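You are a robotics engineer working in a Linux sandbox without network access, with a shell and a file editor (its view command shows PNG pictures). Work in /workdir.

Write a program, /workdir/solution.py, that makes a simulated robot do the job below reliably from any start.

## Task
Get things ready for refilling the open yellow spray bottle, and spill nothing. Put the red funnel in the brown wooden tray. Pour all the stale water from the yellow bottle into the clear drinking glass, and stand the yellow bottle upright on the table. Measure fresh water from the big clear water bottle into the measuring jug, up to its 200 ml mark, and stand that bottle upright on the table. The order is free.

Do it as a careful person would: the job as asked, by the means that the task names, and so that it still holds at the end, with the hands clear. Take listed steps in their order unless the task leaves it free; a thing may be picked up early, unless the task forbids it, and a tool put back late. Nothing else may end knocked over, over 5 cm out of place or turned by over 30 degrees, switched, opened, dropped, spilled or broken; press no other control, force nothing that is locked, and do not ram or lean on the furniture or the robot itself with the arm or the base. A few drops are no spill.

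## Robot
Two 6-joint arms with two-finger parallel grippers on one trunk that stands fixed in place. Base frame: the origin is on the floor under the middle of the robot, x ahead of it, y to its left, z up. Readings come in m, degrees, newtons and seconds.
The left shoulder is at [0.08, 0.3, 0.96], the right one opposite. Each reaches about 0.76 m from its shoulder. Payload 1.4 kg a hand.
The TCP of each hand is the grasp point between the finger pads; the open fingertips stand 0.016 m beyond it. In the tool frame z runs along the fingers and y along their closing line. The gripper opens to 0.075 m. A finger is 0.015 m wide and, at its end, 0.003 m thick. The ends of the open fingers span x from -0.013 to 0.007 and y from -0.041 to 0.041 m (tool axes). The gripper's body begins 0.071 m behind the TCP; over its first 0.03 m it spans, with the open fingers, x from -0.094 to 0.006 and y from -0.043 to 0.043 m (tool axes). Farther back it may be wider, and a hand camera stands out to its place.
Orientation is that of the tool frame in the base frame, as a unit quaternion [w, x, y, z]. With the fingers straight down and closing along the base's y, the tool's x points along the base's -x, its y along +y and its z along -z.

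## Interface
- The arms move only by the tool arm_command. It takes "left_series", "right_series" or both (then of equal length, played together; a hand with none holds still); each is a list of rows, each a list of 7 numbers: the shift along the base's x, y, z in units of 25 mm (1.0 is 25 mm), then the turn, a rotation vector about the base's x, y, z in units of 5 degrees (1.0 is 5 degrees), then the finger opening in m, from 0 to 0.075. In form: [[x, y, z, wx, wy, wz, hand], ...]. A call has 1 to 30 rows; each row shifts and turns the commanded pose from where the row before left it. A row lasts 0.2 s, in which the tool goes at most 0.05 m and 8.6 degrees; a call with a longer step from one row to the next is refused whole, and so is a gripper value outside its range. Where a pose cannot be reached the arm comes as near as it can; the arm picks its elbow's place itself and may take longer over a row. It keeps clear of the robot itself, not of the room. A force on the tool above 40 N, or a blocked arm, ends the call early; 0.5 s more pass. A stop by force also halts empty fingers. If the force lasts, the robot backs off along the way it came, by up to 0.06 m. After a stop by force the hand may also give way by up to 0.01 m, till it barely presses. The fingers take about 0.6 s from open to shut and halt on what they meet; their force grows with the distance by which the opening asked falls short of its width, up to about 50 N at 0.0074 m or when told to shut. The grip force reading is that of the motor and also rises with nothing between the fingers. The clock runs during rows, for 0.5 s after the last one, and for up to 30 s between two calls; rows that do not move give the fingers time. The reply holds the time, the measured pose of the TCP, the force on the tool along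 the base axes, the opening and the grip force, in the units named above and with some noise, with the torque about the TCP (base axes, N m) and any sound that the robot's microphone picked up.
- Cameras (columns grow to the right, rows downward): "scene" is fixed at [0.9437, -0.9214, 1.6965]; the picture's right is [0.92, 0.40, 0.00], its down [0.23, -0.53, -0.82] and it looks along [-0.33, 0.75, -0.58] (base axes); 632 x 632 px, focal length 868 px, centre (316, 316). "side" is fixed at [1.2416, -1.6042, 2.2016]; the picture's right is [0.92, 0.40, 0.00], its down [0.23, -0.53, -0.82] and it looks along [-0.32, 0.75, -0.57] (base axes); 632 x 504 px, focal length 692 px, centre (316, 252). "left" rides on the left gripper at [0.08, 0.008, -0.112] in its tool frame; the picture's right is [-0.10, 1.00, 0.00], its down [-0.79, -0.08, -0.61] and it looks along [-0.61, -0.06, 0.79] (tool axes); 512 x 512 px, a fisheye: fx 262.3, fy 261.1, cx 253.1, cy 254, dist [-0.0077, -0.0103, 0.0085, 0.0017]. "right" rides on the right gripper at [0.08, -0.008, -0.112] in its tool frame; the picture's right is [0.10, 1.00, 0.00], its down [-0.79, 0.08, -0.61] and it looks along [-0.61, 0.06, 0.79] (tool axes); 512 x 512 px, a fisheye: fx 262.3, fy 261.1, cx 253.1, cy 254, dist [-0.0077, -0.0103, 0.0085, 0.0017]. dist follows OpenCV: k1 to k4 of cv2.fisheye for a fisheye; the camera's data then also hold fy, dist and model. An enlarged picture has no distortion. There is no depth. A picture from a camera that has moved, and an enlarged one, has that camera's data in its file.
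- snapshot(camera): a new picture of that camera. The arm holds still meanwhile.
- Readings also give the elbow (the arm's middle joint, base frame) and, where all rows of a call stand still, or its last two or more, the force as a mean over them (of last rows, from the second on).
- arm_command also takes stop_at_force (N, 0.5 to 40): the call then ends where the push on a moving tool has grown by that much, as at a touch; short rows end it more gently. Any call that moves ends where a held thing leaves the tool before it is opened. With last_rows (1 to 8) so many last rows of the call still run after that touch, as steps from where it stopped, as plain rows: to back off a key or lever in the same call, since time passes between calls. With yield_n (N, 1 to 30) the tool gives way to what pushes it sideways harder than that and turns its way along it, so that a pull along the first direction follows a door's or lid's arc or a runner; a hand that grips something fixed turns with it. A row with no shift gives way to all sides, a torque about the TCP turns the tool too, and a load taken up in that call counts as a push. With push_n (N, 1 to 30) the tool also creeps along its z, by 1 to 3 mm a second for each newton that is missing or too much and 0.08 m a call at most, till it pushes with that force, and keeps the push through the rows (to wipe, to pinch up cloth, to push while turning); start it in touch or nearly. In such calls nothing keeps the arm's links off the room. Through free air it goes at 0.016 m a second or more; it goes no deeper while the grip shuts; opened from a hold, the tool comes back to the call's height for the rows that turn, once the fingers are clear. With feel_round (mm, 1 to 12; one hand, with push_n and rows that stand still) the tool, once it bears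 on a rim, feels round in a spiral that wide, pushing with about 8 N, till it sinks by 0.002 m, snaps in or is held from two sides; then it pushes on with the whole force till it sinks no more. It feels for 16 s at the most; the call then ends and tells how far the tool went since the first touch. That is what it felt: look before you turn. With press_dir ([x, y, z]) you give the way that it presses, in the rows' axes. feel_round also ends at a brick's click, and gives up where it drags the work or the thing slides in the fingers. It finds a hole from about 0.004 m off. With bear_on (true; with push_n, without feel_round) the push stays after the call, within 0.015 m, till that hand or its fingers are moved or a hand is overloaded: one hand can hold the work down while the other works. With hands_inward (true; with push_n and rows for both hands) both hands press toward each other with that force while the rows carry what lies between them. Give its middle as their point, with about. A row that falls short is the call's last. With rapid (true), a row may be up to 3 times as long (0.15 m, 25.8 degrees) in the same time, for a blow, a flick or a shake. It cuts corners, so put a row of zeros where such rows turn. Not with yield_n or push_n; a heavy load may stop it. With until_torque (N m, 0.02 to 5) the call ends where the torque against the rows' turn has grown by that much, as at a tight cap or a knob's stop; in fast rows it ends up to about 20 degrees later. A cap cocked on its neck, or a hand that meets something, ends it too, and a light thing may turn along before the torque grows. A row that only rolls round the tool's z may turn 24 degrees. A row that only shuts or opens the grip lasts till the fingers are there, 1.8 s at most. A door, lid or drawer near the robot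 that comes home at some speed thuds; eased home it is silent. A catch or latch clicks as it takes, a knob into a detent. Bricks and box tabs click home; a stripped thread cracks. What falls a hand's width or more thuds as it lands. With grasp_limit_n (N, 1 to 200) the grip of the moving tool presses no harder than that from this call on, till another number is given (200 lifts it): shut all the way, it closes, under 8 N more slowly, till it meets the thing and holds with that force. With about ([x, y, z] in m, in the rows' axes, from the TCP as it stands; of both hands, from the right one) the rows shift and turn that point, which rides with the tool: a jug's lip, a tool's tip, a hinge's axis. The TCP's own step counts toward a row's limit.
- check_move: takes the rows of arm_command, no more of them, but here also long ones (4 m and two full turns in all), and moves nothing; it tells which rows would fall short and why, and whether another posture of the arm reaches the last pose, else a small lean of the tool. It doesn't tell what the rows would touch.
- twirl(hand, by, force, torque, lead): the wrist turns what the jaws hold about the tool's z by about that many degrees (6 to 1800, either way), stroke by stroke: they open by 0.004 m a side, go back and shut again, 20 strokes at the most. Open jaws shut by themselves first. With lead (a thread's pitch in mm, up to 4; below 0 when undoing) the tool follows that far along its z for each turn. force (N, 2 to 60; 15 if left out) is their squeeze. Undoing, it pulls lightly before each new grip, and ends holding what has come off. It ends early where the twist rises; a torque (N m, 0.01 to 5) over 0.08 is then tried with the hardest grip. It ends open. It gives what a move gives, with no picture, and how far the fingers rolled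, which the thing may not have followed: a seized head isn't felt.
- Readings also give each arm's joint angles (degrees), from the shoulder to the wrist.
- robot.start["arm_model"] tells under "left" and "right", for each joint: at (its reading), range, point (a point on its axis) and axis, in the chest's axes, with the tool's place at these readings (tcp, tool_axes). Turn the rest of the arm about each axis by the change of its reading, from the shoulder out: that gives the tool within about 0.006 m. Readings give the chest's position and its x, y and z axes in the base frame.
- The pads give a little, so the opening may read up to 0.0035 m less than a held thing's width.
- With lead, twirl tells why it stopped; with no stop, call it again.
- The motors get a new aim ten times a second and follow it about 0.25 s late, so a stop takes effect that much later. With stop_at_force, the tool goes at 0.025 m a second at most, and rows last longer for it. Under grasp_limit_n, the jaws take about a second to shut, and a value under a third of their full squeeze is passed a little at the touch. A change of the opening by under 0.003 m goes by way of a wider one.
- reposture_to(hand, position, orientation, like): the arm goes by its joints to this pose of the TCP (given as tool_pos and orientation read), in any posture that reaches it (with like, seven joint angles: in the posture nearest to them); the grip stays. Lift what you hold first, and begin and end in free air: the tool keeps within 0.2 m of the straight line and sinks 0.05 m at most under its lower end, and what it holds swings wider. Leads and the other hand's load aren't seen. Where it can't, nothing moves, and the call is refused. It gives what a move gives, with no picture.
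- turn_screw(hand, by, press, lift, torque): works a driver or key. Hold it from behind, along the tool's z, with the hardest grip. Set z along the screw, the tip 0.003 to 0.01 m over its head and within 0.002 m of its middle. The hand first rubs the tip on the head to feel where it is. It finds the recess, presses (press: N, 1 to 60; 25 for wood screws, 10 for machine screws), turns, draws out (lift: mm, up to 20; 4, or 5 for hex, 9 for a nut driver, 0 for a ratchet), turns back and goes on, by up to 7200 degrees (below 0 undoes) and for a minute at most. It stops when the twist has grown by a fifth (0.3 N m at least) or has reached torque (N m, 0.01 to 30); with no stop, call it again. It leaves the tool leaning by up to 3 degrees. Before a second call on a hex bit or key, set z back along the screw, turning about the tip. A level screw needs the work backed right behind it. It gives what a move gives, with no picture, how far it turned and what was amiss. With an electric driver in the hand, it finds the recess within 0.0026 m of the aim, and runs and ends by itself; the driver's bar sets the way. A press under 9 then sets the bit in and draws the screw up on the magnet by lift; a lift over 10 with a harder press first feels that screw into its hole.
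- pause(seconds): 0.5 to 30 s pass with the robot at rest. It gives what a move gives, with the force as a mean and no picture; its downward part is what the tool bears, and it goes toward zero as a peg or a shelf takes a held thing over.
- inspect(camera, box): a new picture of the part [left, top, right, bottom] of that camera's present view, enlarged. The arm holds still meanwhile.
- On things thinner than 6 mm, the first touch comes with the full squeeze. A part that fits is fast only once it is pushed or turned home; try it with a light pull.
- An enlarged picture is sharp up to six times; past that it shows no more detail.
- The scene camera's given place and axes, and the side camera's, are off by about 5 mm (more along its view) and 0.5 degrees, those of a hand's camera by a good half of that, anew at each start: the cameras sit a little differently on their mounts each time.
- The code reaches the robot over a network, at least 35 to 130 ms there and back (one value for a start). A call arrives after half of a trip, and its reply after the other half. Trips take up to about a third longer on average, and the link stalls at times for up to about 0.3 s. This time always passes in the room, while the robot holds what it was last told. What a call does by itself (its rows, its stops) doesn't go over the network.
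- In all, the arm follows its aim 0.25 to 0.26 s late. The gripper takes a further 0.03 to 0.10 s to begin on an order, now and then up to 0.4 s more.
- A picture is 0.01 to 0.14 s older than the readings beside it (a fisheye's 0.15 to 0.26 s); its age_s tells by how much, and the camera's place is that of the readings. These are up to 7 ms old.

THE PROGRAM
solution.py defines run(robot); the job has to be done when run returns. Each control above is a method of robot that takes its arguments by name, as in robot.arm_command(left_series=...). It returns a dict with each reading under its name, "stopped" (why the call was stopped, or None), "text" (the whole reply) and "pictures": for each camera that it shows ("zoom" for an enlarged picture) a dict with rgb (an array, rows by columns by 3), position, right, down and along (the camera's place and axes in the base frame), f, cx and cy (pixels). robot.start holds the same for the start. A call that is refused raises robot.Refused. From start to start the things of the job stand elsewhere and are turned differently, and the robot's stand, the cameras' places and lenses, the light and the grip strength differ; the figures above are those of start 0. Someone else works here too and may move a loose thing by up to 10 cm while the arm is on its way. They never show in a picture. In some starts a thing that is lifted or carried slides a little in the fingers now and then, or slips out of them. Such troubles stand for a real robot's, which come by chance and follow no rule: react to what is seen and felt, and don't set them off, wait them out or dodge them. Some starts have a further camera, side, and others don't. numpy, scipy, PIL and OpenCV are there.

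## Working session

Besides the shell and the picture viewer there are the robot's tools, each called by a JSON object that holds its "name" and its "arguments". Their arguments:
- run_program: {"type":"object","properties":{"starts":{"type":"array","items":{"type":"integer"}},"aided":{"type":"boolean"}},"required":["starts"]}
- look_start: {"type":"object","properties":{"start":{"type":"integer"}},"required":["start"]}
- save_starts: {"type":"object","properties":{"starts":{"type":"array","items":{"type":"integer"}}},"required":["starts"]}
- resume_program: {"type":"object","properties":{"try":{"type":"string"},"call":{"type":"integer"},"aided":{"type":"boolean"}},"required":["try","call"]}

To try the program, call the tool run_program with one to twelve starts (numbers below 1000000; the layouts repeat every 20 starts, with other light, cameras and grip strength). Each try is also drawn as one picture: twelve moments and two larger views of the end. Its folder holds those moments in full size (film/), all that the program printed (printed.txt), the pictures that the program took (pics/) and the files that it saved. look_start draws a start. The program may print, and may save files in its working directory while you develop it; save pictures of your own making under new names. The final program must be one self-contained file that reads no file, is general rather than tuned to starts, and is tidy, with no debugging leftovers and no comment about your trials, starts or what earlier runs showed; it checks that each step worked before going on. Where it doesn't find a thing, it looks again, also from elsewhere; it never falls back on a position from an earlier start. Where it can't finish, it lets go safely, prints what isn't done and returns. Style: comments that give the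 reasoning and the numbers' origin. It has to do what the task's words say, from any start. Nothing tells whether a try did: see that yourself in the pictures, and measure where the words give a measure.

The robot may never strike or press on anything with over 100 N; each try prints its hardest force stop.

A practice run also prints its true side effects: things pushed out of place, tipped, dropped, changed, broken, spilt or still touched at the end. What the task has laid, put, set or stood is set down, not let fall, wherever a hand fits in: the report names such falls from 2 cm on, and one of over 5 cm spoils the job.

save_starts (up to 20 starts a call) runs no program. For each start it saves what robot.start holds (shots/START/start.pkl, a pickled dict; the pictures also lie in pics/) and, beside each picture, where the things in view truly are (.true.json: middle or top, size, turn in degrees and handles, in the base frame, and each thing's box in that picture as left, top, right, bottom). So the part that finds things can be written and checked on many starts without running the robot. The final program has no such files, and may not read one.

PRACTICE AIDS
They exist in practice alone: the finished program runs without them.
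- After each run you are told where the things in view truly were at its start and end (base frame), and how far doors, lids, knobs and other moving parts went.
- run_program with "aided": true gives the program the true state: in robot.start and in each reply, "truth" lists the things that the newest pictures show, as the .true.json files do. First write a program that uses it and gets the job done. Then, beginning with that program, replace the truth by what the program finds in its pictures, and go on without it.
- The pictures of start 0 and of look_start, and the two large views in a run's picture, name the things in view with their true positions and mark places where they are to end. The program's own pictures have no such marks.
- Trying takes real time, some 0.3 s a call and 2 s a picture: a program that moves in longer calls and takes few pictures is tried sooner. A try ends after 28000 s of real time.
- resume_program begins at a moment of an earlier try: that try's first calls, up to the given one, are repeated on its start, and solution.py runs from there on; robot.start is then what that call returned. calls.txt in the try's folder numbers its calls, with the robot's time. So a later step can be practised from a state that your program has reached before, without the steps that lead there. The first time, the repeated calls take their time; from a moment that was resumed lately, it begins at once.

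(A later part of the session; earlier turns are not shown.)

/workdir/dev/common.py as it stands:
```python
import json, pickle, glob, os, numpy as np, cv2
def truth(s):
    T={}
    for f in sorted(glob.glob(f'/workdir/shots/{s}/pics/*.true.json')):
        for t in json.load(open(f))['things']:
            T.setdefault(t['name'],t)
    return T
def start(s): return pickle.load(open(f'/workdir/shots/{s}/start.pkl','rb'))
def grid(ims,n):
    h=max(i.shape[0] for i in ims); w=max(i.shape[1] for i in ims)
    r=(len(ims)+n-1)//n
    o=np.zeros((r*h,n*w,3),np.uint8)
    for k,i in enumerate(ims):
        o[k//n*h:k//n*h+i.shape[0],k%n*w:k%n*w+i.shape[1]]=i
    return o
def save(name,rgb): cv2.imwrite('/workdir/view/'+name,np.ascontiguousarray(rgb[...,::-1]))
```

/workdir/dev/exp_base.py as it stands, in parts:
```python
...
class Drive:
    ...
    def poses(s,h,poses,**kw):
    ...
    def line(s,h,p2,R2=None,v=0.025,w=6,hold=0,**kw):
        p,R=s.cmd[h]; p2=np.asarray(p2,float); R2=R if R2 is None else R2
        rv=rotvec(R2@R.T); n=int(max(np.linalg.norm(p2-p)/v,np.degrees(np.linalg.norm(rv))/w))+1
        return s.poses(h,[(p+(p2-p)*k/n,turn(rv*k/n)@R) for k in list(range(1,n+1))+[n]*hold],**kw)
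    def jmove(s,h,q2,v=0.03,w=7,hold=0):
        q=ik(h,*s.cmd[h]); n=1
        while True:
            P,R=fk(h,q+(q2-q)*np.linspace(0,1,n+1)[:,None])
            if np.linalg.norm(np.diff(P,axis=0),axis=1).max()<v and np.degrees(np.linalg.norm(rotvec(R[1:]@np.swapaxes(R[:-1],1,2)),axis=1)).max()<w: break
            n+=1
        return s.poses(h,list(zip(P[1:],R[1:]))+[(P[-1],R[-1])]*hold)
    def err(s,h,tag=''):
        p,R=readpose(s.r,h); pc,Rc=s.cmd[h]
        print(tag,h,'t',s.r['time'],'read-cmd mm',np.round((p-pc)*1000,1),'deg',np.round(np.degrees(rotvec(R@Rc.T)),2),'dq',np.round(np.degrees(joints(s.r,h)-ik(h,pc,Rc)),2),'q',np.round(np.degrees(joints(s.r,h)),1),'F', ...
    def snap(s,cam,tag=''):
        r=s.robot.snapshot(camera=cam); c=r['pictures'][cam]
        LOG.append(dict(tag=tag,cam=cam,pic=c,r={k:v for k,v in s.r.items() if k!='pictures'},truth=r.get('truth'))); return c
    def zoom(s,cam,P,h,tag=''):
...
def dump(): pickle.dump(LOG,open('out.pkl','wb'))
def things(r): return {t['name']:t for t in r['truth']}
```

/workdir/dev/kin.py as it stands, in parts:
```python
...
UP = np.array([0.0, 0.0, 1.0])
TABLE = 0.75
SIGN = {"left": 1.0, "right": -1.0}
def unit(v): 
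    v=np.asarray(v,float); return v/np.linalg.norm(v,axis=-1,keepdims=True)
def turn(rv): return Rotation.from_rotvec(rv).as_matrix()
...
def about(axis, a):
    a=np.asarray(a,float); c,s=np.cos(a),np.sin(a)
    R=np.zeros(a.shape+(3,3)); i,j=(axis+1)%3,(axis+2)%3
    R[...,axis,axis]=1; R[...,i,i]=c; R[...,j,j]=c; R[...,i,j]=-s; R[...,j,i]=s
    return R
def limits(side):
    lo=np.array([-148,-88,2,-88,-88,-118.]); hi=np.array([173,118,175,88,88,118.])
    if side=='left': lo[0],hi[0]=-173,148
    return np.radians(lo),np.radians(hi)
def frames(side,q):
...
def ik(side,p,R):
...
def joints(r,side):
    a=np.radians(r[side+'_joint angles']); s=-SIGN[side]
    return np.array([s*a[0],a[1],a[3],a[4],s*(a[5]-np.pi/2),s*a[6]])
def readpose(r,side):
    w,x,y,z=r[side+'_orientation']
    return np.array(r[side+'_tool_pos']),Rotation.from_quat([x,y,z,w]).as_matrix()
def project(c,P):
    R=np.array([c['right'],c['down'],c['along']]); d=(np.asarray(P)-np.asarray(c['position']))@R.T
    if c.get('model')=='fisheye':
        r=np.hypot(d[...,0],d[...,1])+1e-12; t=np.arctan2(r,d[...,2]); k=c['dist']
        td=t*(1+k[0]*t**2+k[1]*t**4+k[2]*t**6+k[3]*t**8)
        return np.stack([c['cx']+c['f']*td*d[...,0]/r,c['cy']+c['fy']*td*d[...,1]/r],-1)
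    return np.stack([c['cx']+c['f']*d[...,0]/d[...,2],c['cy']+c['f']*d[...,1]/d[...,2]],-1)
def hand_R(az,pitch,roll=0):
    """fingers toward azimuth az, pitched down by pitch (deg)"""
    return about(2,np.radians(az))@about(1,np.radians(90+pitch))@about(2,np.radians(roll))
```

```bash
cd /workdir/dev; head -12 ../runs/003_start1/printed.txt | cut -c1-230; cat > body.py <<'EOF'
# spheres (x,y,z,r) in each link's frame
def chain(a,b,n,r): return [(*(np.array(a)+(np.array(b)-np.array(a))*t),r) for t in np.linspace(0,1,n)]
BALLS={0:chain((0,0,.03),(0,0,.264),7,.042),
       1:chain((-.03,0,.01),(-.06,0,.06),2,.045)+chain((-.06,0,.10),(-.06,0,.245),5,.042),
       2:[(0,0,.035,.038),(-.055,0,.07,.042),(-.075,0,.07,.042)],
       4:chain((-.044,0,-.166),(-.044,0,-.105),3,.032)}
EOF
python3 - <<'EOF'
import sys; sys.path.insert(0,'/workdir/dev')
from common import *; from kin import *
L=pickle.load(open('/workdir/runs/003_start1/out.pkl','rb'))
ims=[]
for e in L:
    if e['cam'] in('scene','side'):
        im=e['pic']['rgb'].copy(); im=(255*(im/255.)**0.6).astype(np.uint8)
        p,R=readpose(e['r'],'left')
        for a,col in zip(range(3),((255,0,0),(0,255,0),(0,0,255))):
            cv2.line(im,tuple(project(e['pic'],p).astype(int)),tuple(project(e['pic'],p+0.05*R[:,a]).astype(int)),col,1)
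        cv2.circle(im,tuple(project(e['pic'],p+R@[.08,.008,-.112]).astype(int)),3,(255,255,0),1)
        cv2.circle(im,tuple(project(e['pic'],p+R@[-.044,0,-.1663]).astype(int)),3,(255,0,255),1)
        ims.append(im)
save('a.png',grid([ims[i] for i in (0,2,8,10)],2)); save('b.png',grid([ims[i] for i in (12,14,9,11,13,15)],2))
EOF
```

```text
still left t 1.2 read-cmd mm [0.  0.2 0. ] deg [0. 0. 0.] dq [ 0.07 -0.04  0.08 -0.12  0.06  0.08] q [ 0.3 26.7 93.1 59.9  0.4  0.3] F [-0.7, 0.0, 0.8] [-0.02, -0.01, 0.0] w 0.075 0.1
still left t 2.4 read-cmd mm [0.  0.2 0. ] deg [0. 0. 0.] dq [ 0.07 -0.04  0.08 -0.12  0.06  0.08] q [ 0.3 26.7 93.1 59.9  0.4  0.3] F [-0.2, 0.7, 0.1] [0.01, 0.0, 0.0] w 0.075 0.1
still left t 3.6 read-cmd mm [0.  0.2 0. ] deg [0. 0. 0.] dq [ 0.07 -0.04  0.08 -0.12  0.06  0.08] q [ 0.3 26.7 93.1 59.9  0.4  0.3] F [-0.3, 0.1, -0.4] [0.03, 0.04, -0.03] w 0.075 0.1
up left t 5.0 read-cmd mm [-0.7  0.9 -6.3] deg [-0.11  0.8   0.11] dq [ 0.17  0.6   0.67 -0.44  0.06  0.08] q [ 0.4 25.  78.7 76.9  0.4  0.3] F [-0.9, -0.3, -2.0] [-0.01, -0.04, 0.04] w 0.075 0.1
still left t 6.2 read-cmd mm [-0.5  0.9 -6.2] deg [-0.11  0.8   0.11] dq [ 0.17  0.6   0.67 -0.54  0.06  0.08] q [ 0.4 25.  78.7 76.8  0.4  0.3] F [0.1, -0.6, -1.8] [-0.01, -0.06, 0.04] w 0.075 0.0
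still left t 7.5 read-cmd mm [-0.5  0.9 -6.1] deg [-0.11  0.69  0.11] dq [ 0.17  0.6   0.67 -0.54  0.06  0.08] q [ 0.4 25.  78.7 76.8  0.4  0.3] F [0.3, -0.2, -1.6] [0.04, -0.03, 0.0] w 0.075 0.1
up3 left t 8.7 read-cmd mm [-0.6  0.7 -6.2] deg [-0.11  0.69 -0.  ] dq [ 0.07  0.48  0.78 -0.63  0.06  0.08] q [ 0.3 24.9 78.1 77.4  0.4  0.3] F [-0.2, 0.1, -2.0] [0.02, -0.07, 0.04] w 0.075 0.1
up3 left t 9.9 read-cmd mm [-0.9  0.4 -5.5] deg [-0.11  0.69 -0.  ] dq [ 0.07  0.45  0.71 -0.43  0.06  0.08] q [ 0.3 24.9 77.3 78.3  0.4  0.3] F [0.9, -0.1, -1.2] [0.04, -0.01, 0.01] w 0.075 0.1
up3 left t 11.1 read-cmd mm [-1.4  0.3 -6.3] deg [-0.11  0.8  -0.  ] dq [ 0.07  0.41  1.05 -0.63  0.06  0.08] q [ 0.3 24.9 76.9 78.8  0.4  0.3] F [-0.2, -0.2, -2.2] [0.0, -0.05, 0.0] w 0.075 0.1
up3 left t 12.3 read-cmd mm [-1.4  0.  -5.8] deg [-0.11  0.69 -0.  ] dq [ 0.07  0.26  1.   -0.63  0.06  0.08] q [ 0.3 24.8 76.1 79.5  0.4  0.3] F [0.5, 0.6, -1.8] [0.03, -0.03, 0.0] w 0.075 0.1
[ 0.         30.18294346 68.55326839 81.26378815 -0.          0.        ]
pose left t 13.5 read-cmd mm [-1.1  0.6  2.1] deg [-0.34 -1.03 -0.11] dq [ 0.2  -1.28  1.25 -0.96  0.3   0.2 ] q [ 0.2 28.9 69.8 80.3  0.3  0.2] F [-5.1, 0.2, -1.8] [0.0, -0.08, -0.02] w 0.075 0.1
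```

View /workdir/view/a.png

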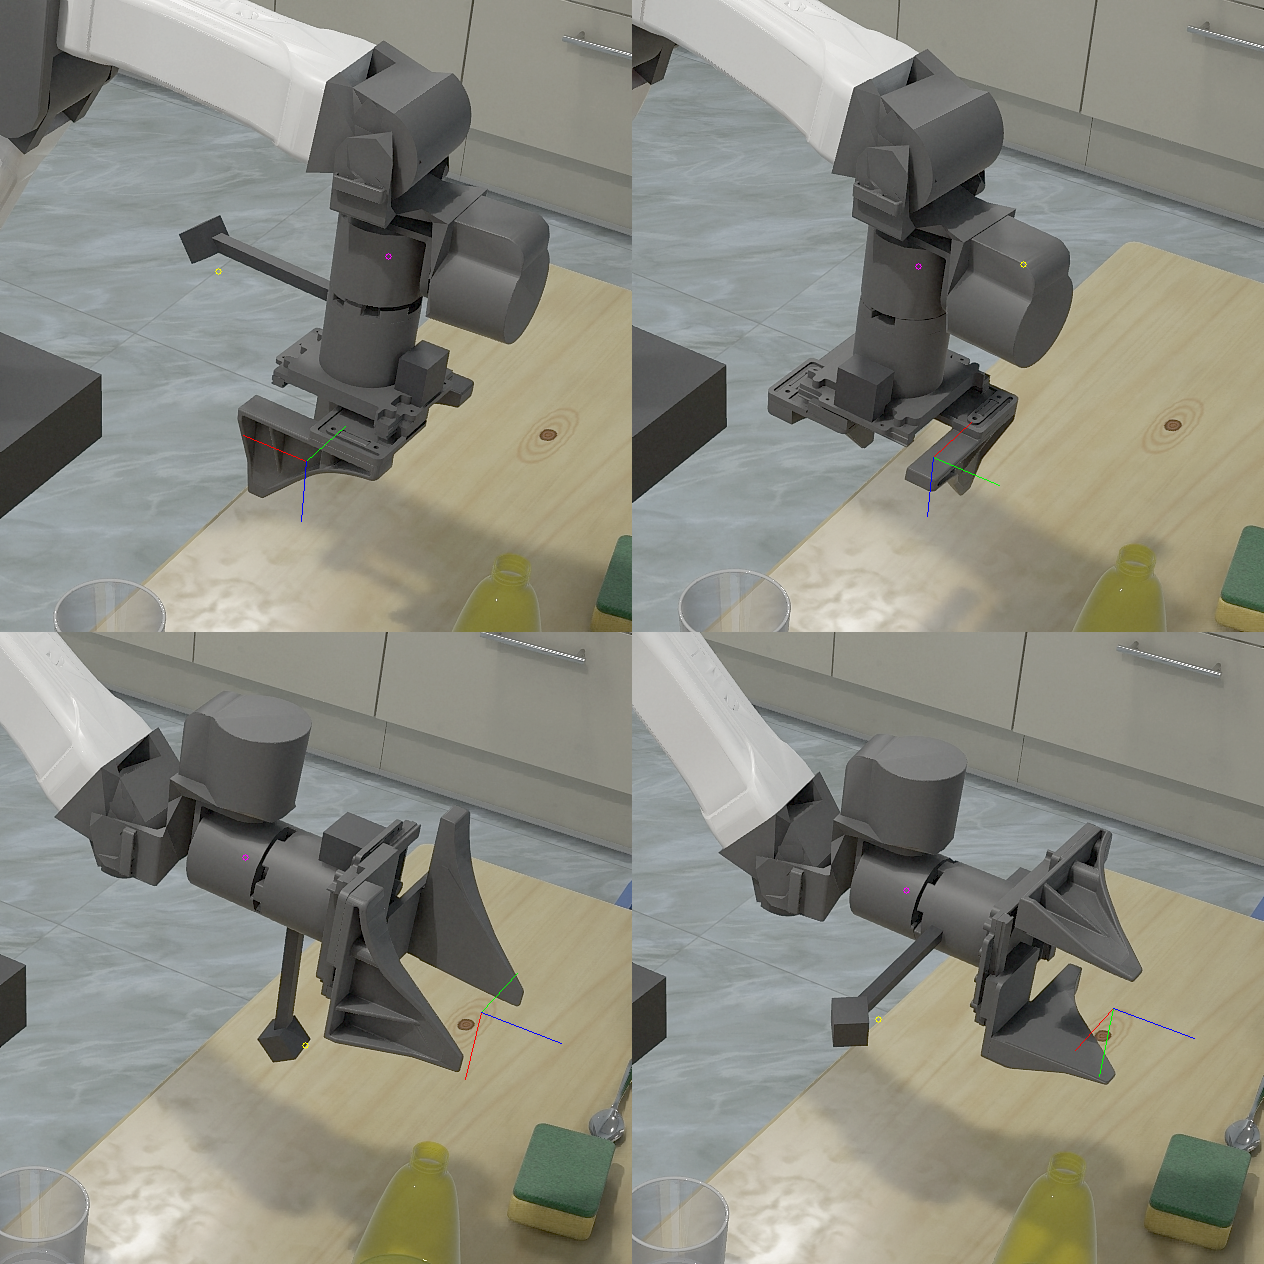

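View /workdir/view/b.png

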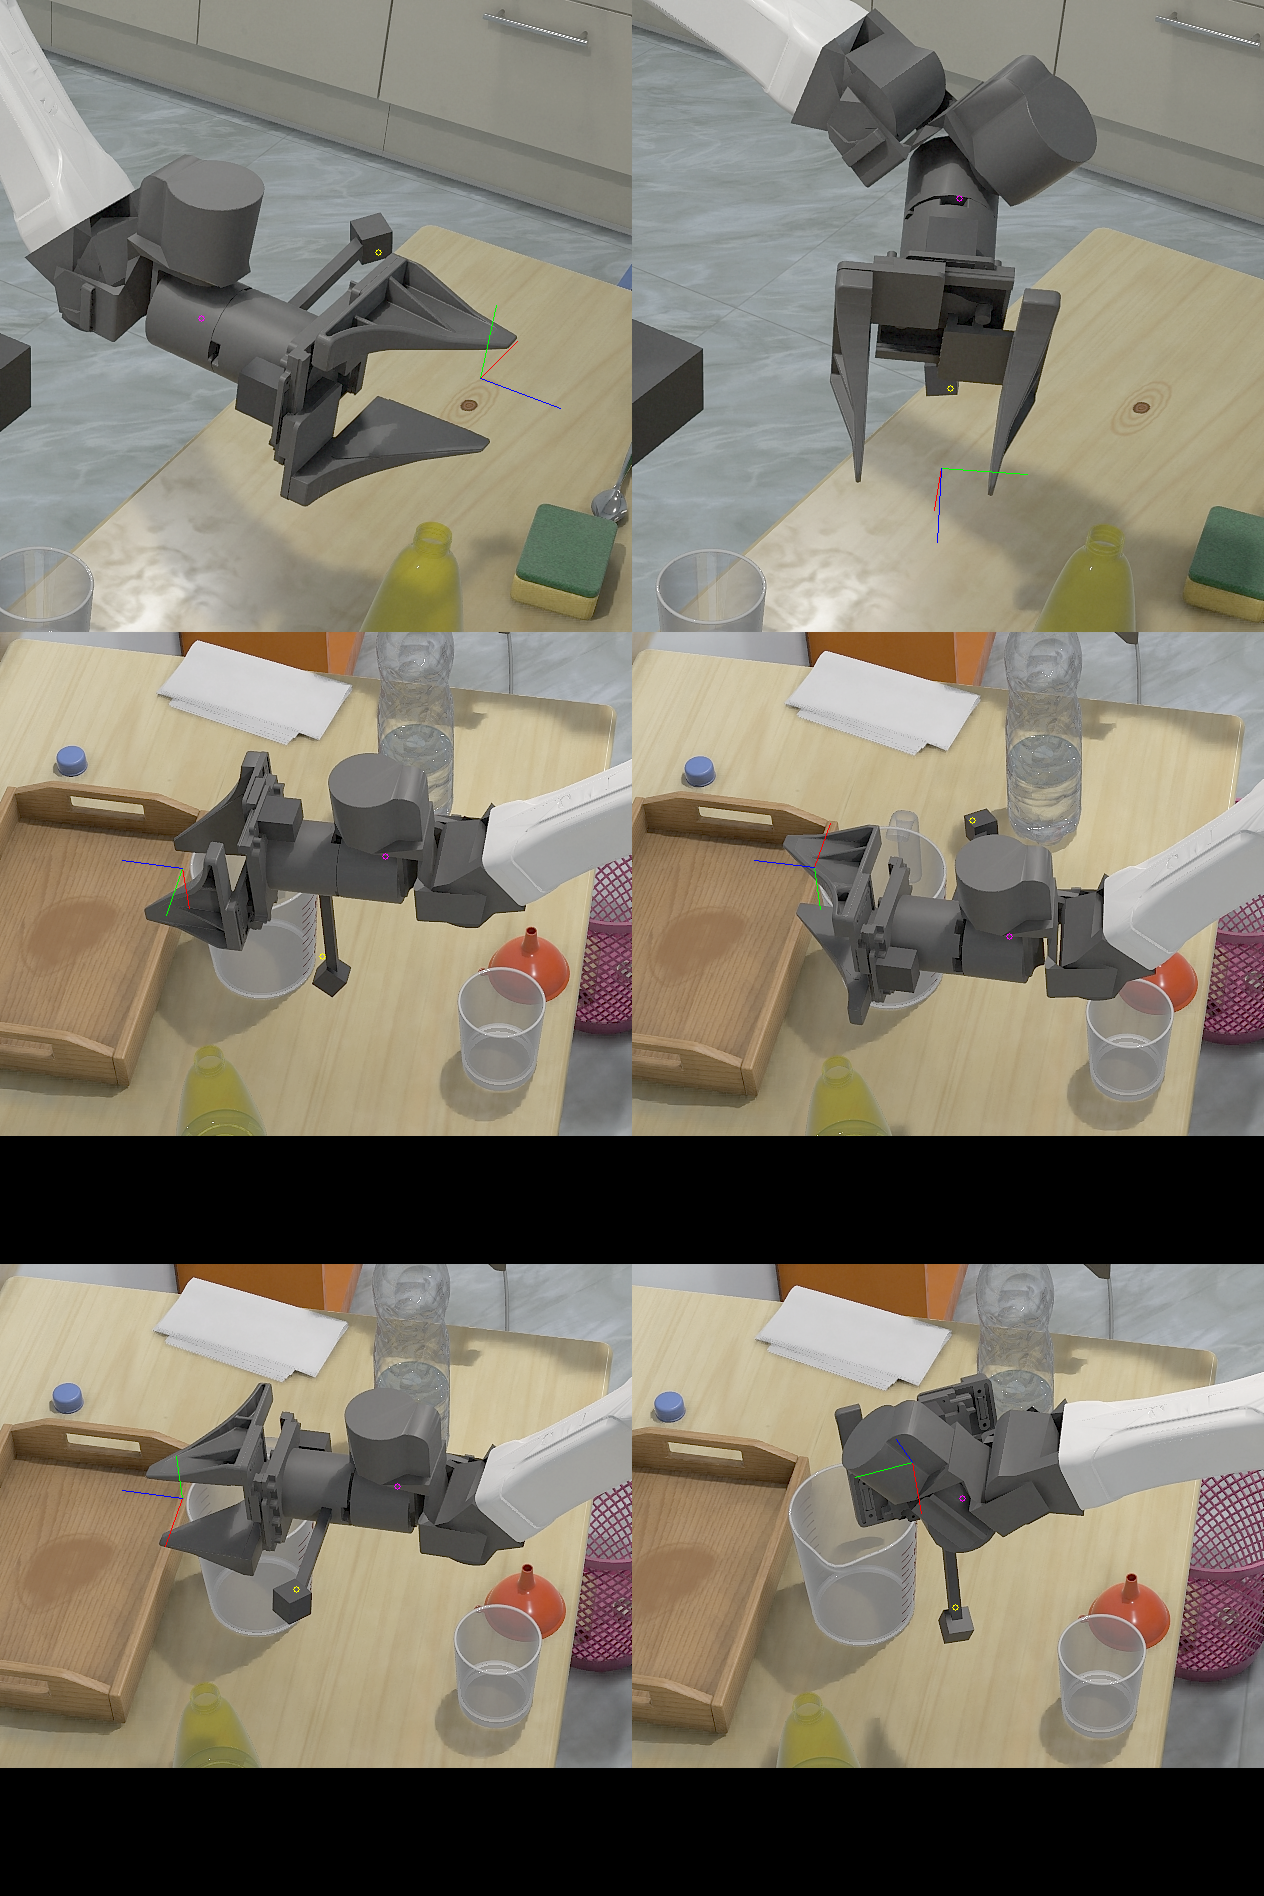

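```bash
cd /workdir/dev; cat > ov1.py <<'EOF'
from common import *; from kin import *
def ray(c,u):
    d=c['along']+c['right']*(u[0]-c['cx'])/c['f']+c['down']*(u[1]-c['cy'])/c['f']; return c['position'],d/np.linalg.norm(d)
def tri(obs):
    A=np.zeros((3,3));b=np.zeros(3)
    for c,u in obs:
        o,d=ray(c,u); M=np.eye(3)-np.outer(d,d); A+=M; b+=M@o
    return np.linalg.solve(A,b)
S={s:start(s)['pictures'] for s in range(20)}
np.set_printoptions(precision=4,suppress=True)
sc=lambda s:S[s]['scene']; sd=lambda s:S[s]['side']
print('front left top',tri([(sc(1),(310,208)),(sc(8),(381,172)),(sc(4),(269,215)),(sc(16),(336,212)),(sc(19),(299,217)),(sd(11),(178,72)),(sd(15),(217,33))]))
print('back left top',tri([(sd(11),(48,73)),(sd(15),(77,28)),(sd(3),(551,412)),(sd(12),(591,329))]))
print('front left bottom',tri([(sc(8),(381,196)),(sc(4),(269,246)),(sc(16),(335,240)),(sc(19),(299,240))]))
print('front right top',tri([(sd(1),(430,161)),(sc(11),(320,182)),(sc(18),(306,106)),(sd(3),(388,181))]))
print('mast',tri([(sc(8),(120,238)),(sc(9),(163,204)),(sc(12),(109,250)),(sc(15),(461,181)),(sc(18),(521,254)),(sd(11),(52,300))]))
EOF
python3 ov1.py
```

```text
front left top [0.1773 0.3953 0.8956]
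back left top [-0.0726  0.43    0.8734]
front left bottom [0.1623 0.4213 0.8046]
front right top [ 0.1701 -0.4221  0.8649]
mast [-0.0418 -0.0091  0.8653]
```

```bash
cd /workdir/dev; cat > ov2.py <<'EOF'
from common import *; from kin import *
from scipy.ndimage import map_coordinates as mc, gaussian_filter as gf
from scipy.optimize import minimize
S=[start(s)['pictures'][c] for s in range(20) for c in ('scene','side')]
G=[]
for c in S:
    g=np.log(c['rgb'].astype(float).mean(2)+8); G.append([np.gradient(gf(g,sg)) for sg in (4,2)])
def edges(p):
    x0,x1,y,z0,z1=p
    return [((x1,-y,z1),(x1,y,z1)),((x0,-y,z1),(x0,y,z1)),((x0,y,z1),(x1,y,z1)),((x0,-y,z1),(x1,-y,z1)),((x1,-y,z0),(x1,y,z0)),((x0,y,z0),(x1,y,z0))]
def score(p,l):
    t=0
    for c,g in zip(S,G):
        for a,b in edges(p):
            u=project(c,np.linspace(a,b,int(np.linalg.norm(np.subtract(a,b))*60))); d=unit(u[-1]-u[0])
            gy,gx=[mc(k,u.T[::-1],order=1) for k in g[l]]
            t+=np.abs(gx*d[1]-gy*d[0]).sum()
    return -t
p=np.array([-.07,.17,.42,.82,.88])
for l in (0,1):
    p=minimize(score,p,args=(l,),method='Nelder-Mead',options=dict(initial_simplex=p+np.vstack([np.zeros(5),np.eye(5)*0.01]),xatol=2e-4,fatol=.01)).x; print(p)
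ims=[]
for i in (2,16,24,30,23,31):
    c=S[i]; im=(255*(c['rgb']/255.)**0.6).astype(np.uint8)
    for a,b in edges(p): 
        for u in project(c,np.linspace(a,b,30)): cv2.circle(im,tuple(u.round().astype(int)),1,(255,0,0),-1)
    ims.append(im)
save('a.png',grid(ims,3))
EOF
python3 ov2.py
```

```text
[-0.07691842  0.16347541  0.43333739  0.80202733  0.86236759]
[-0.07903834  0.16257608  0.43333361  0.79790072  0.86058218]
```

View /workdir/view/a.png

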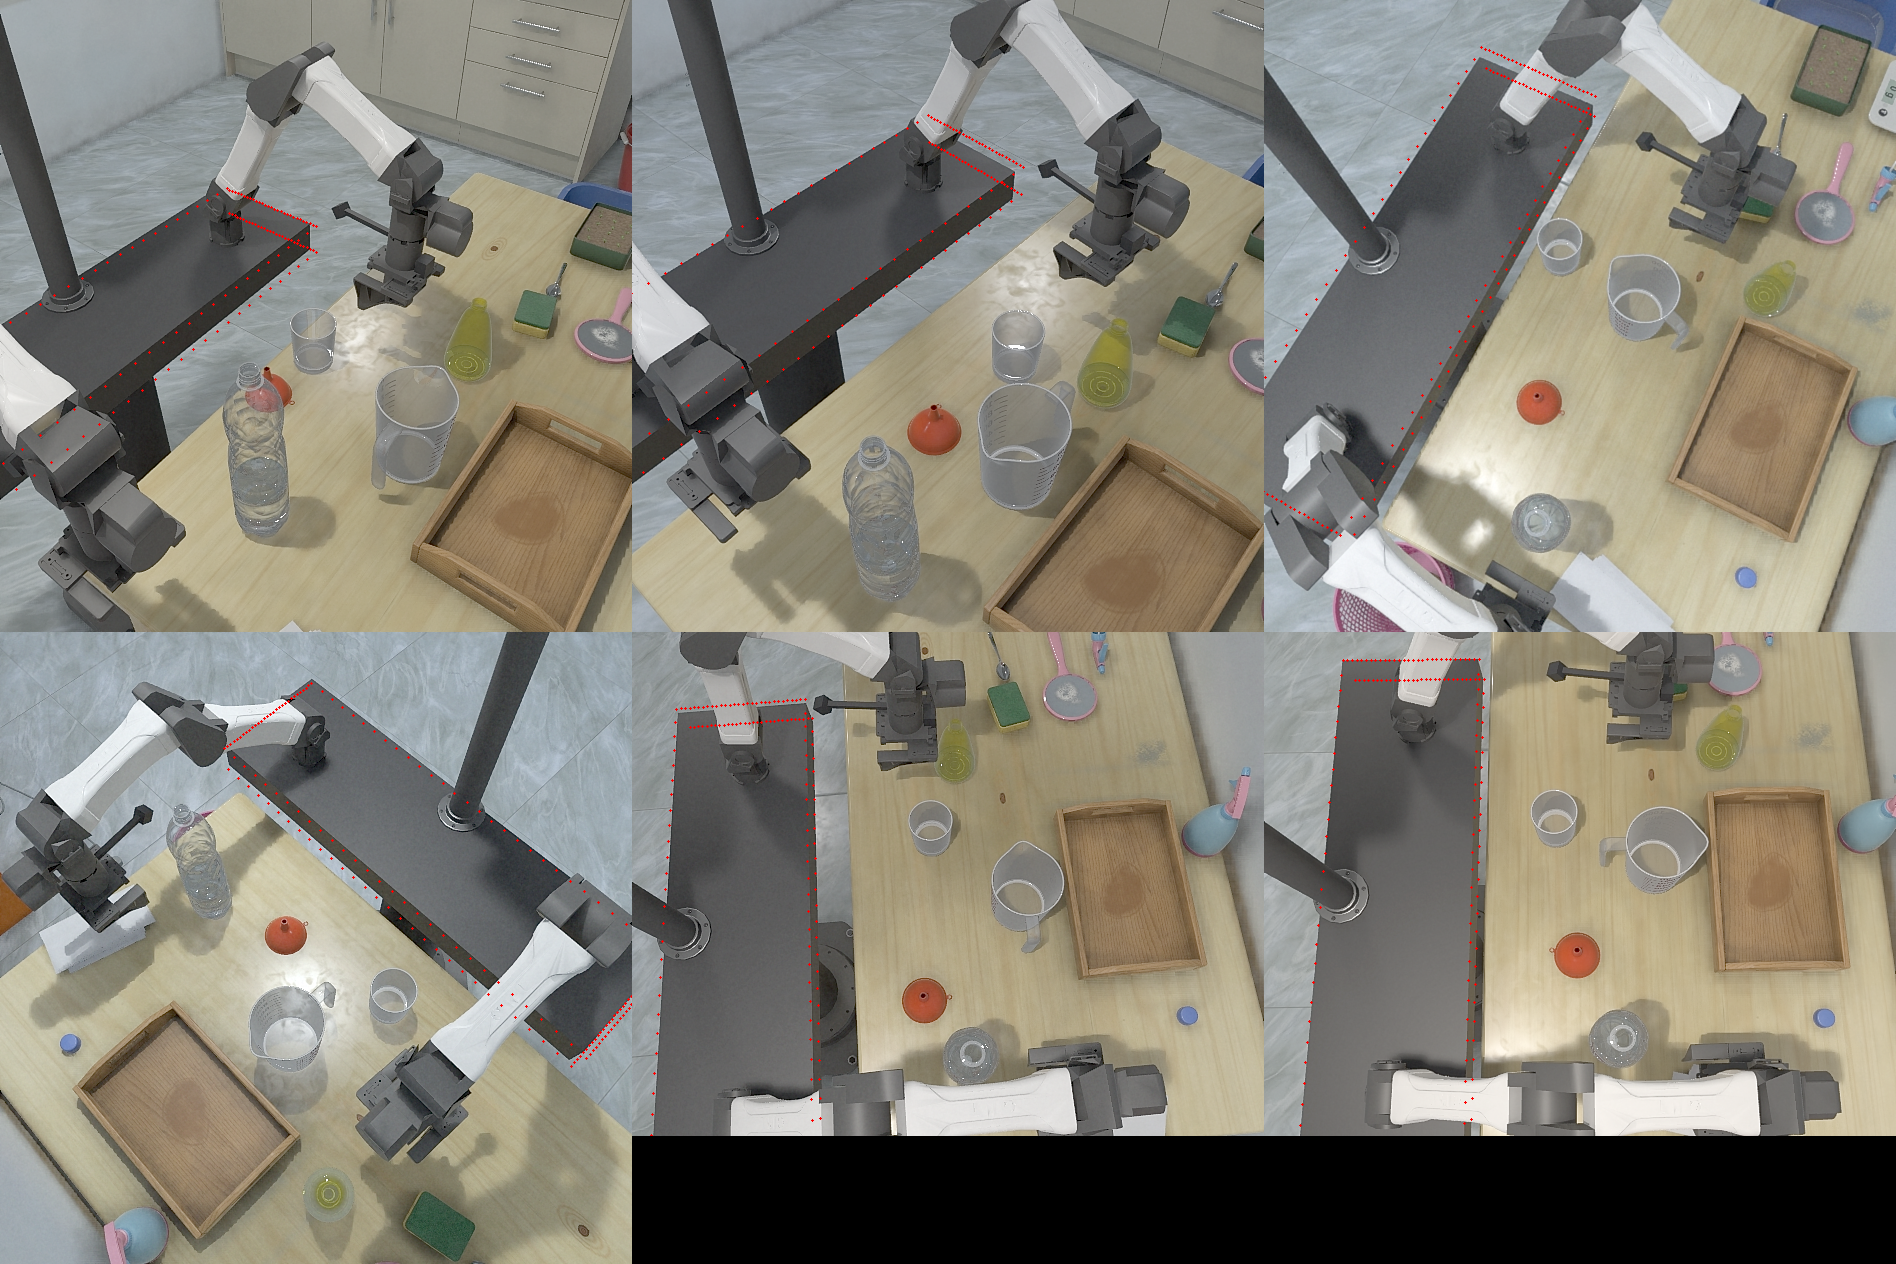

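```bash
cd /workdir/dev; cat > plan0.py <<'EOF'
def _row(a,b,n,r): return [(*(np.array(a)+(np.array(b)-np.array(a))*t),r) for t in np.linspace(0,1,n)]
UPPER=np.array(_row((0,0,.03),(0,0,.264),6,.043))
FORE=np.array([(-.025,0,.0,.046)]+_row((-.06,0,.04),(-.06,0,.205),5,.042))
WRIST=np.array([(0,-.012,0,.042),(0,.012,0,.042),(0,-.015,.03,.033),(0,.015,.03,.033),(-.06,0,.07,.046)])
PALM=np.array(_row((-.044,0,-.17),(-.044,0,-.115),3,.032)+[(x,y,-.092,.024) for x in(-.015,-.072) for y in(-.024,.024)])
STALK=np.array(_row((.012,0,-.122),(.06,0,-.122),3,.012)+[(.088,0,-.124,.019)])
FINGER=np.array([(-.001,.002,.009,.008),(-.006,.004,-.008,.013),(-.012,.006,-.03,.018),(-.01,.008,-.056,.018),(-.04,.008,-.054,.02),(-.066,.008,-.066,.018),(-.086,.008,-.07,.014)])
def hand_balls(w):
    f=FINGER+[0,w/2,0,0]
    return np.vstack([PALM,STALK,f,f*[1,-1,1,1]])
def balls(side,q,w=0.075):
    F=frames(side,q); out=[];rad=[]
    for (p,R),B in zip((F[0],F[1],F[2],F[4]),(UPPER,FORE,WRIST,hand_balls(w))):
        out.append(p[...,None,:]+np.swapaxes(R@B[:,:3].T,-1,-2)); rad.append(B[:,3])
    return np.concatenate(out,-2),np.concatenate(rad)
def boxd(P,c,yaw,half):
    d=np.abs((P-c)@about(2,yaw))-half
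    return np.linalg.norm(np.maximum(d,0),axis=-1)+np.minimum(d.max(-1),0)
class World:
    def __init__(s,T):
        cyl=[]
        for n,L in (('funnel',[(.045,.035),(.008,.064)]),('yellow spray bottle',[(.041,.06),(.03,.125),(.015,.154)]),('tumbler',[(.04,.092)]),('big water bottle',[(.039,.27),(.018,.316)]),('measuring jug',[(.061,.145)])):
            if n in T:
                x,y,_=T[n]['centre']; cyl+=[(x,y,r,TABLE+h) for r,h in L]
        if 'measuring jug' in T:
            c=np.array(T['measuring jug']['centre']); a=np.radians(T['measuring jug']['yaw']); e=np.array([np.cos(a),np.sin(a),0])
            for k,r in((.075,.015),(.09,.015),(-.055,.02)): cyl.append((*(c+k*e)[:2],r,.895))
        cyl+=[(-.04,0,.035,2.0)]
        s.cyl=np.array(cyl); t=T['wooden tray']; s.tray=(np.array(t['centre']),np.radians(t['yaw'])); s.other=None
        s.back=np.array([-np.sin(s.tray[1]),np.cos(s.tray[1]),0])
    def clear(s,side,q,w=0.075):
        q=np.atleast_2d(q); P,r=balls(side,q,w)
        d=np.hypot(np.maximum(np.hypot(P[...,0,None]-s.cyl[:,0],P[...,1,None]-s.cyl[:,1])-s.cyl[:,2],0),np.maximum(P[...,2,None]-s.cyl[:,3],0)).min(-1)
        d=np.minimum(d,P[...,2]-TABLE-0.015)
        d=np.minimum(d,boxd(P,s.tray[0],s.tray[1],np.array([.16,.11,.031])))
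        d=np.minimum(d,boxd(P,np.array([.04,0,.83]),0.,np.array([.12,.43,.03])))
        d=np.minimum(d,0.08-(P-s.tray[0])@s.back)
        if s.other is not None:
            d=np.minimum(d,(np.linalg.norm(P[:,:,None]-s.other[0],axis=-1)-s.other[1]).min(-1)-.01)
        d=(d-r).min(-1)
        own=(np.linalg.norm(P[:,12:,None]-P[:,None,:4],axis=-1)-r[12:,None]-r[:4]).min((1,2))
        own=np.minimum(own,(np.hypot(P[:,12:,0]-.06,P[:,12:,1]-.3*SIGN[side])-r[12:]-.045+np.maximum(P[:,12:,2]-1.0,0)).min(1))
        own=np.minimum(own,(np.linalg.norm(P[:,24:28,None]-P[:,None,6:17],axis=-1)-r[24:28,None]-r[6:17]).min((1,2))+.015)
        lo,hi=limits(side); ok=((q>lo+.04)&(q<hi-.04)).all(-1)&(q[:,2]>np.radians(28))&(np.abs(q[:,4])<np.radians(80))
        wr=np.hypot(*(frames(side,q)[3][0][:,:2]-[.06,.3*SIGN[side]]).T)
        w3=frames(side,q)[3][0]; rad=(w3[:,0]-.06)*np.cos(q[:,0])+(w3[:,1]-.3*SIGN[side])*np.sin(q[:,0])
        pit=q[:,1:4].sum(1)
        return np.where(ok&(rad>.08)&(pit>0),np.minimum(d,own),-1)
WT=np.array([.45,.45,.4,.25,.18,.13])
def route(W,side,a,b,margin=0.025,seed=0):
    rng=np.random.default_rng(seed); ca,cb=W.clear(side,np.array([a,b]))
    def free(p,q):
        n=int(np.linalg.norm((q-p)*WT)/0.012)+2; Q=np.linspace(p,q,n)
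        need=np.minimum(margin,np.minimum(ca-.003+.15*np.linalg.norm((Q-a)*WT,axis=1),cb-.003+.15*np.linalg.norm((Q-b)*WT,axis=1)))
        ok=W.clear(side,Q)>=need
        return Q[:n if ok.all() else ok.argmin()],ok.all()
    if free(a,b)[1]: return [a,b]
    lo,hi=limits(side); lo[0],hi[0]=-1.6,1.6; lo[1]=-.8
    trees=[([a],[-1]),([b],[-1])]
    def grow(t,goal):
        i=int(np.linalg.norm((np.array(t[0])-goal)*WT,axis=1).argmin()); Q,ok=free(t[0][i],goal)
        if len(Q)<2: return False,False
        t[0].append(Q[-1] if ok else Q[max(1,len(Q)*3//4)-0 if len(Q)>2 else 1]); t[1].append(i); return True,ok
    for it in range(1500):
        t,u=trees[it%2],trees[1-it%2]
        if grow(t,rng.uniform(lo,hi))[0] and grow(u,t[0][-1])[1]:
            P=[]
            for t in trees:
                i=len(t[0])-1; p=[]
                while i>=0: p.append(t[0][i]); i=t[1][i]
                P.append(p)
            P=P[0][::-1]+P[1][1:]
            for k in range(80):
                if len(P)<3: break
                i,j=sorted(rng.choice(len(P)-1,2,replace=False))
                p=P[i]+(P[i+1]-P[i])*rng.random()**2; q=P[j+1]+(P[j]-P[j+1])*rng.random()**2
                if free(p,q)[1]: P=P[:i+1]+[p,q]+P[j+1:]
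            out=[P[0]];i=0
            while i<len(P)-1:
                j=len(P)-1
                while j>i+1 and not free(P[i],P[j])[1]: j-=1
                out.append(P[j]); i=j
            return out
CAMP=np.array([.08,0,-.112]); CAMD=np.array([-.61,0,.79])
def lift(d):
    for h in SIGN:
        p,R=d.cmd[h]; poses=[]; pitch=0; rad=unit([p[0]-.06,p[1]-.3*SIGN[h],0]); ax=np.cross(rad,UP)
        for z in np.arange(p[2]+.02,1.15,.02):
            while True:
                R2=turn(ax*np.radians(pitch))@R; q=ik(h,np.array([p[0],p[1],z]),R2)
                if q[3]<np.radians(82): break
                pitch+=1
            poses.append((np.array([p[0],p[1],z]),R2))
        d.poses(h,poses)
def goto(d,W,h,q):
    o='left' if h=='right' else 'right'; W.other=balls(o,ik(o,*d.cmd[o]))
    P=route(W,h,ik(h,*d.cmd[h]),q)
    if P is None: print('no route'); return False
    for k in P[1:]: d.jmove(h,k,v=.04,w=8,hold=1)
    return True
def views(W,h,P,dist,elev,n=4000,seed=0,pitches=(0,90),roll=20,margin=.03):
    """hand postures whose camera sees P"""
    rng=np.random.default_rng(seed)
    az=rng.uniform(-120,120,n); el=rng.uniform(*elev,n); D=rng.uniform(*dist,n)
    look=np.stack([np.cos(np.radians(az))*np.cos(np.radians(el)),np.sin(np.radians(az))*np.cos(np.radians(el)),-np.sin(np.radians(el))],-1)
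    R=hand_R(az+rng.uniform(-12,12,n),el+rng.uniform(*pitches,n),rng.uniform(-roll,roll,n))
    cam=P-look*D[:,None]; q=ik(h,cam-R@CAMP,R); ok=np.isfinite(q).all(1); q=q[ok]
    c=W.clear(h,q); return q[c>margin]
EOF
cat > e2.py <<'EOF'
def run(robot):
    np.set_printoptions(suppress=True,linewidth=200)
    d=Drive(robot); T=things(robot.start); W=World(T)
    lift(d)
    park={h:np.radians([50*SIGN[h],-25,115,35,0,0]) for h in SIGN}
    for h in SIGN: print(W.clear(h,park[h])); goto(d,W,h,park[h])
    for cam in ('scene','side'):
        d.snap(cam,'park')
        for n,hh in (('funnel',.07),('yellow spray bottle',.10),('tumbler',.075),('big water bottle',.17),('measuring jug',.12),('wooden tray',.22)):
            d.zoom(cam,np.array(T[n]['centre']),hh,n)
    for h,n,dist,el,pit,hh in (('right','big water bottle',(.3,.36),(-3,3),(-2,10),.2),('right','big water bottle',(.2,.22),(0,10),(10,25),.15),('right','funnel',(.2,.3),(5,20),(5,20),.08),('right','measuring jug',(.25,.35),(0,10),(5,20),.13),
                               ('left','yellow spray bottle',(.22,.3),(-3,6),(5,20),.11),('left','tumbler',(.18,.3),(0,15),(5,20),.08),('left','measuring jug',(.22,.3),(0,8),(5,20),.13)):
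        o='left' if h=='right' else 'right'
        if np.abs(ik(o,*d.cmd[o])-park[o]).max()>.01: goto(d,W,o,park[o])
        W.other=balls(o,park[o])
        P=np.array(T[n]['centre'])+([0,0,.04] if dist[1]<.23 else 0)
        Q=views(W,h,P,dist,el,pitches=pit,roll=5,margin=.02); print(n,len(Q))
        for q in Q[:2]:
            if goto(d,W,h,q):
                d.err(h,n); d.snap(h,n); d.zoom(h,P,hh,n)
    dump()
EOF
cat kin.py exp_base.py plan0.py e2.py > ../solution.py; cat > fake.py <<'EOF'
# dry run of solution.py on a kinematic stand-in (no pictures)
import sys,importlib.util,os; from common import *; from kin import *
class Fake:
    class Refused(Exception): pass
    def __init__(s,n):
        s.start=start(n); s.start['truth']=list(truth(n).values()); s.pose={h:readpose(s.start,h) for h in SIGN}; s.t=0; s.calls=0
    def reply(s):
        r=dict(s.start); r['time']=s.t
        for h in SIGN:
            p,R=s.pose[h]; x,y,z,w=Rotation.from_matrix(R).as_quat(); r[h+'_tool_pos']=list(p); r[h+'_orientation']=[w,x,y,z]
            q=np.degrees(ik(h,p,R)); g=-SIGN[h]; r[h+'_joint angles']=[g*q[0],q[1],0,q[2],q[3],90+g*q[4],g*q[5]]
        return r
    def arm_command(s,**k):
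        s.calls+=1
        for h in SIGN:
            for row in k.get(h+'_series',[]):
                p,R=s.pose[h]; assert np.linalg.norm(row[:3])<=2 and np.linalg.norm(row[3:6])*5<=8.6
                s.pose[h]=(p+np.array(row[:3])*.025,turn(np.radians(row[3:6])*5)@R); s.t+=.2
        return s.reply()
    def snapshot(s,camera): return s.reply()
    def inspect(s,camera,box): return {'pictures':{'zoom':s.start['pictures'][camera]}}
if __name__=='__main__':
    os.chdir('/tmp'); sp=importlib.util.spec_from_file_location('sol','/workdir/solution.py'); m=importlib.util.module_from_spec(sp); sp.loader.exec_module(m)
    f=Fake(int(sys.argv[1])); m.run(f); print(f.t,f.calls)
EOF
time python3 fake.py 1 | cut -c1-60; time python3 fake.py 19 | cut -c1-60 | grep -v read-cmd
```

```text
[0.07563091]
[-0.07646643]
big water bottle 323
big water bottle right t 11.79999999999999 read-cmd mm [0. 0
big water bottle right t 13.399999999999984 read-cmd mm [0. 
big water bottle 1291
big water bottle right t 14.59999999999998 read-cmd mm [0. 0
big water bottle right t 16.599999999999973 read-cmd mm [0. 
funnel 511
funnel right t 18.999999999999964 read-cmd mm [0. 0. 0.] deg
funnel right t 19.599999999999962 read-cmd mm [0. 0. 0.] deg
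measuring jug 648
measuring jug right t 21.599999999999955 read-cmd mm [0. 0. 
measuring jug right t 22.399999999999952 read-cmd mm [0. 0. 
yellow spray bottle 1253
yellow spray bottle left t 32.39999999999992 read-cmd mm [0.
yellow spray bottle left t 35.19999999999996 read-cmd mm [0.
tumbler 80
tumbler left t 38.80000000000001 read-cmd mm [0. 0. 0.] deg 
tumbler left t 39.20000000000002 read-cmd mm [0. 0. 0.] deg 
measuring jug 740
measuring jug left t 41.00000000000004 read-cmd mm [0. 0. 0.
measuring jug left t 47.20000000000013 read-cmd mm [0. 0. 0.
47.20000000000013 32
real	0m2.632s
user	0m2.383s
sys	0m0.392s
Traceback (most recent call last):
  File "/workdir/dev/fake.py", line 24, in <module>
    f=Fake(int(sys.argv[1])); m.run(f); print(f.t,f.calls)
                              ~~~~~^^^
  File "/workdir/solution.py", line 221, in run
    d=Drive(robot); T=things(robot.start); W=World(T)
                                             ~~~~~^^^
  File "/workdir/solution.py", line 139, in __init__
    s.cyl=np.array(cyl); t=T['wooden tray']; s.tray=(np.array(t['centre']),np.radians(t['yaw'])); s.other=None
                           ~^^^^^^^^^^^^^^^
KeyError: 'wooden tray'

real	0m0.215s
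user	0m0.359s
sys	0m0.036s
```

```bash
cd /workdir/dev; sed -i "s/t=T\['wooden tray'\]; s.tray=(np.array(t\['centre'\])/t=T['tray']; s.tray=(np.array(t['top'])+[0,0,.022]/" plan0.py; sed -i "s/d.zoom(cam,np.array(T\[n\]\['centre'\]),hh,n)/d.zoom(cam,np.array(T[n].get('centre',T[n].get('top'))),hh,n)/; s/('wooden tray',.22)/('tray',.22)/" e2.py; cat kin.py exp_base.py plan0.py e2.py > ../solution.py; python3 fake.py 19 | cut -c1-60 | grep -v read-cmd
```

```text
[0.07563091]
[-0.07650167]
big water bottle 225
big water bottle 1312
funnel 460
measuring jug 729
yellow spray bottle 1235
tumbler 41
measuring jug 1019
45.80000000000011 29
```

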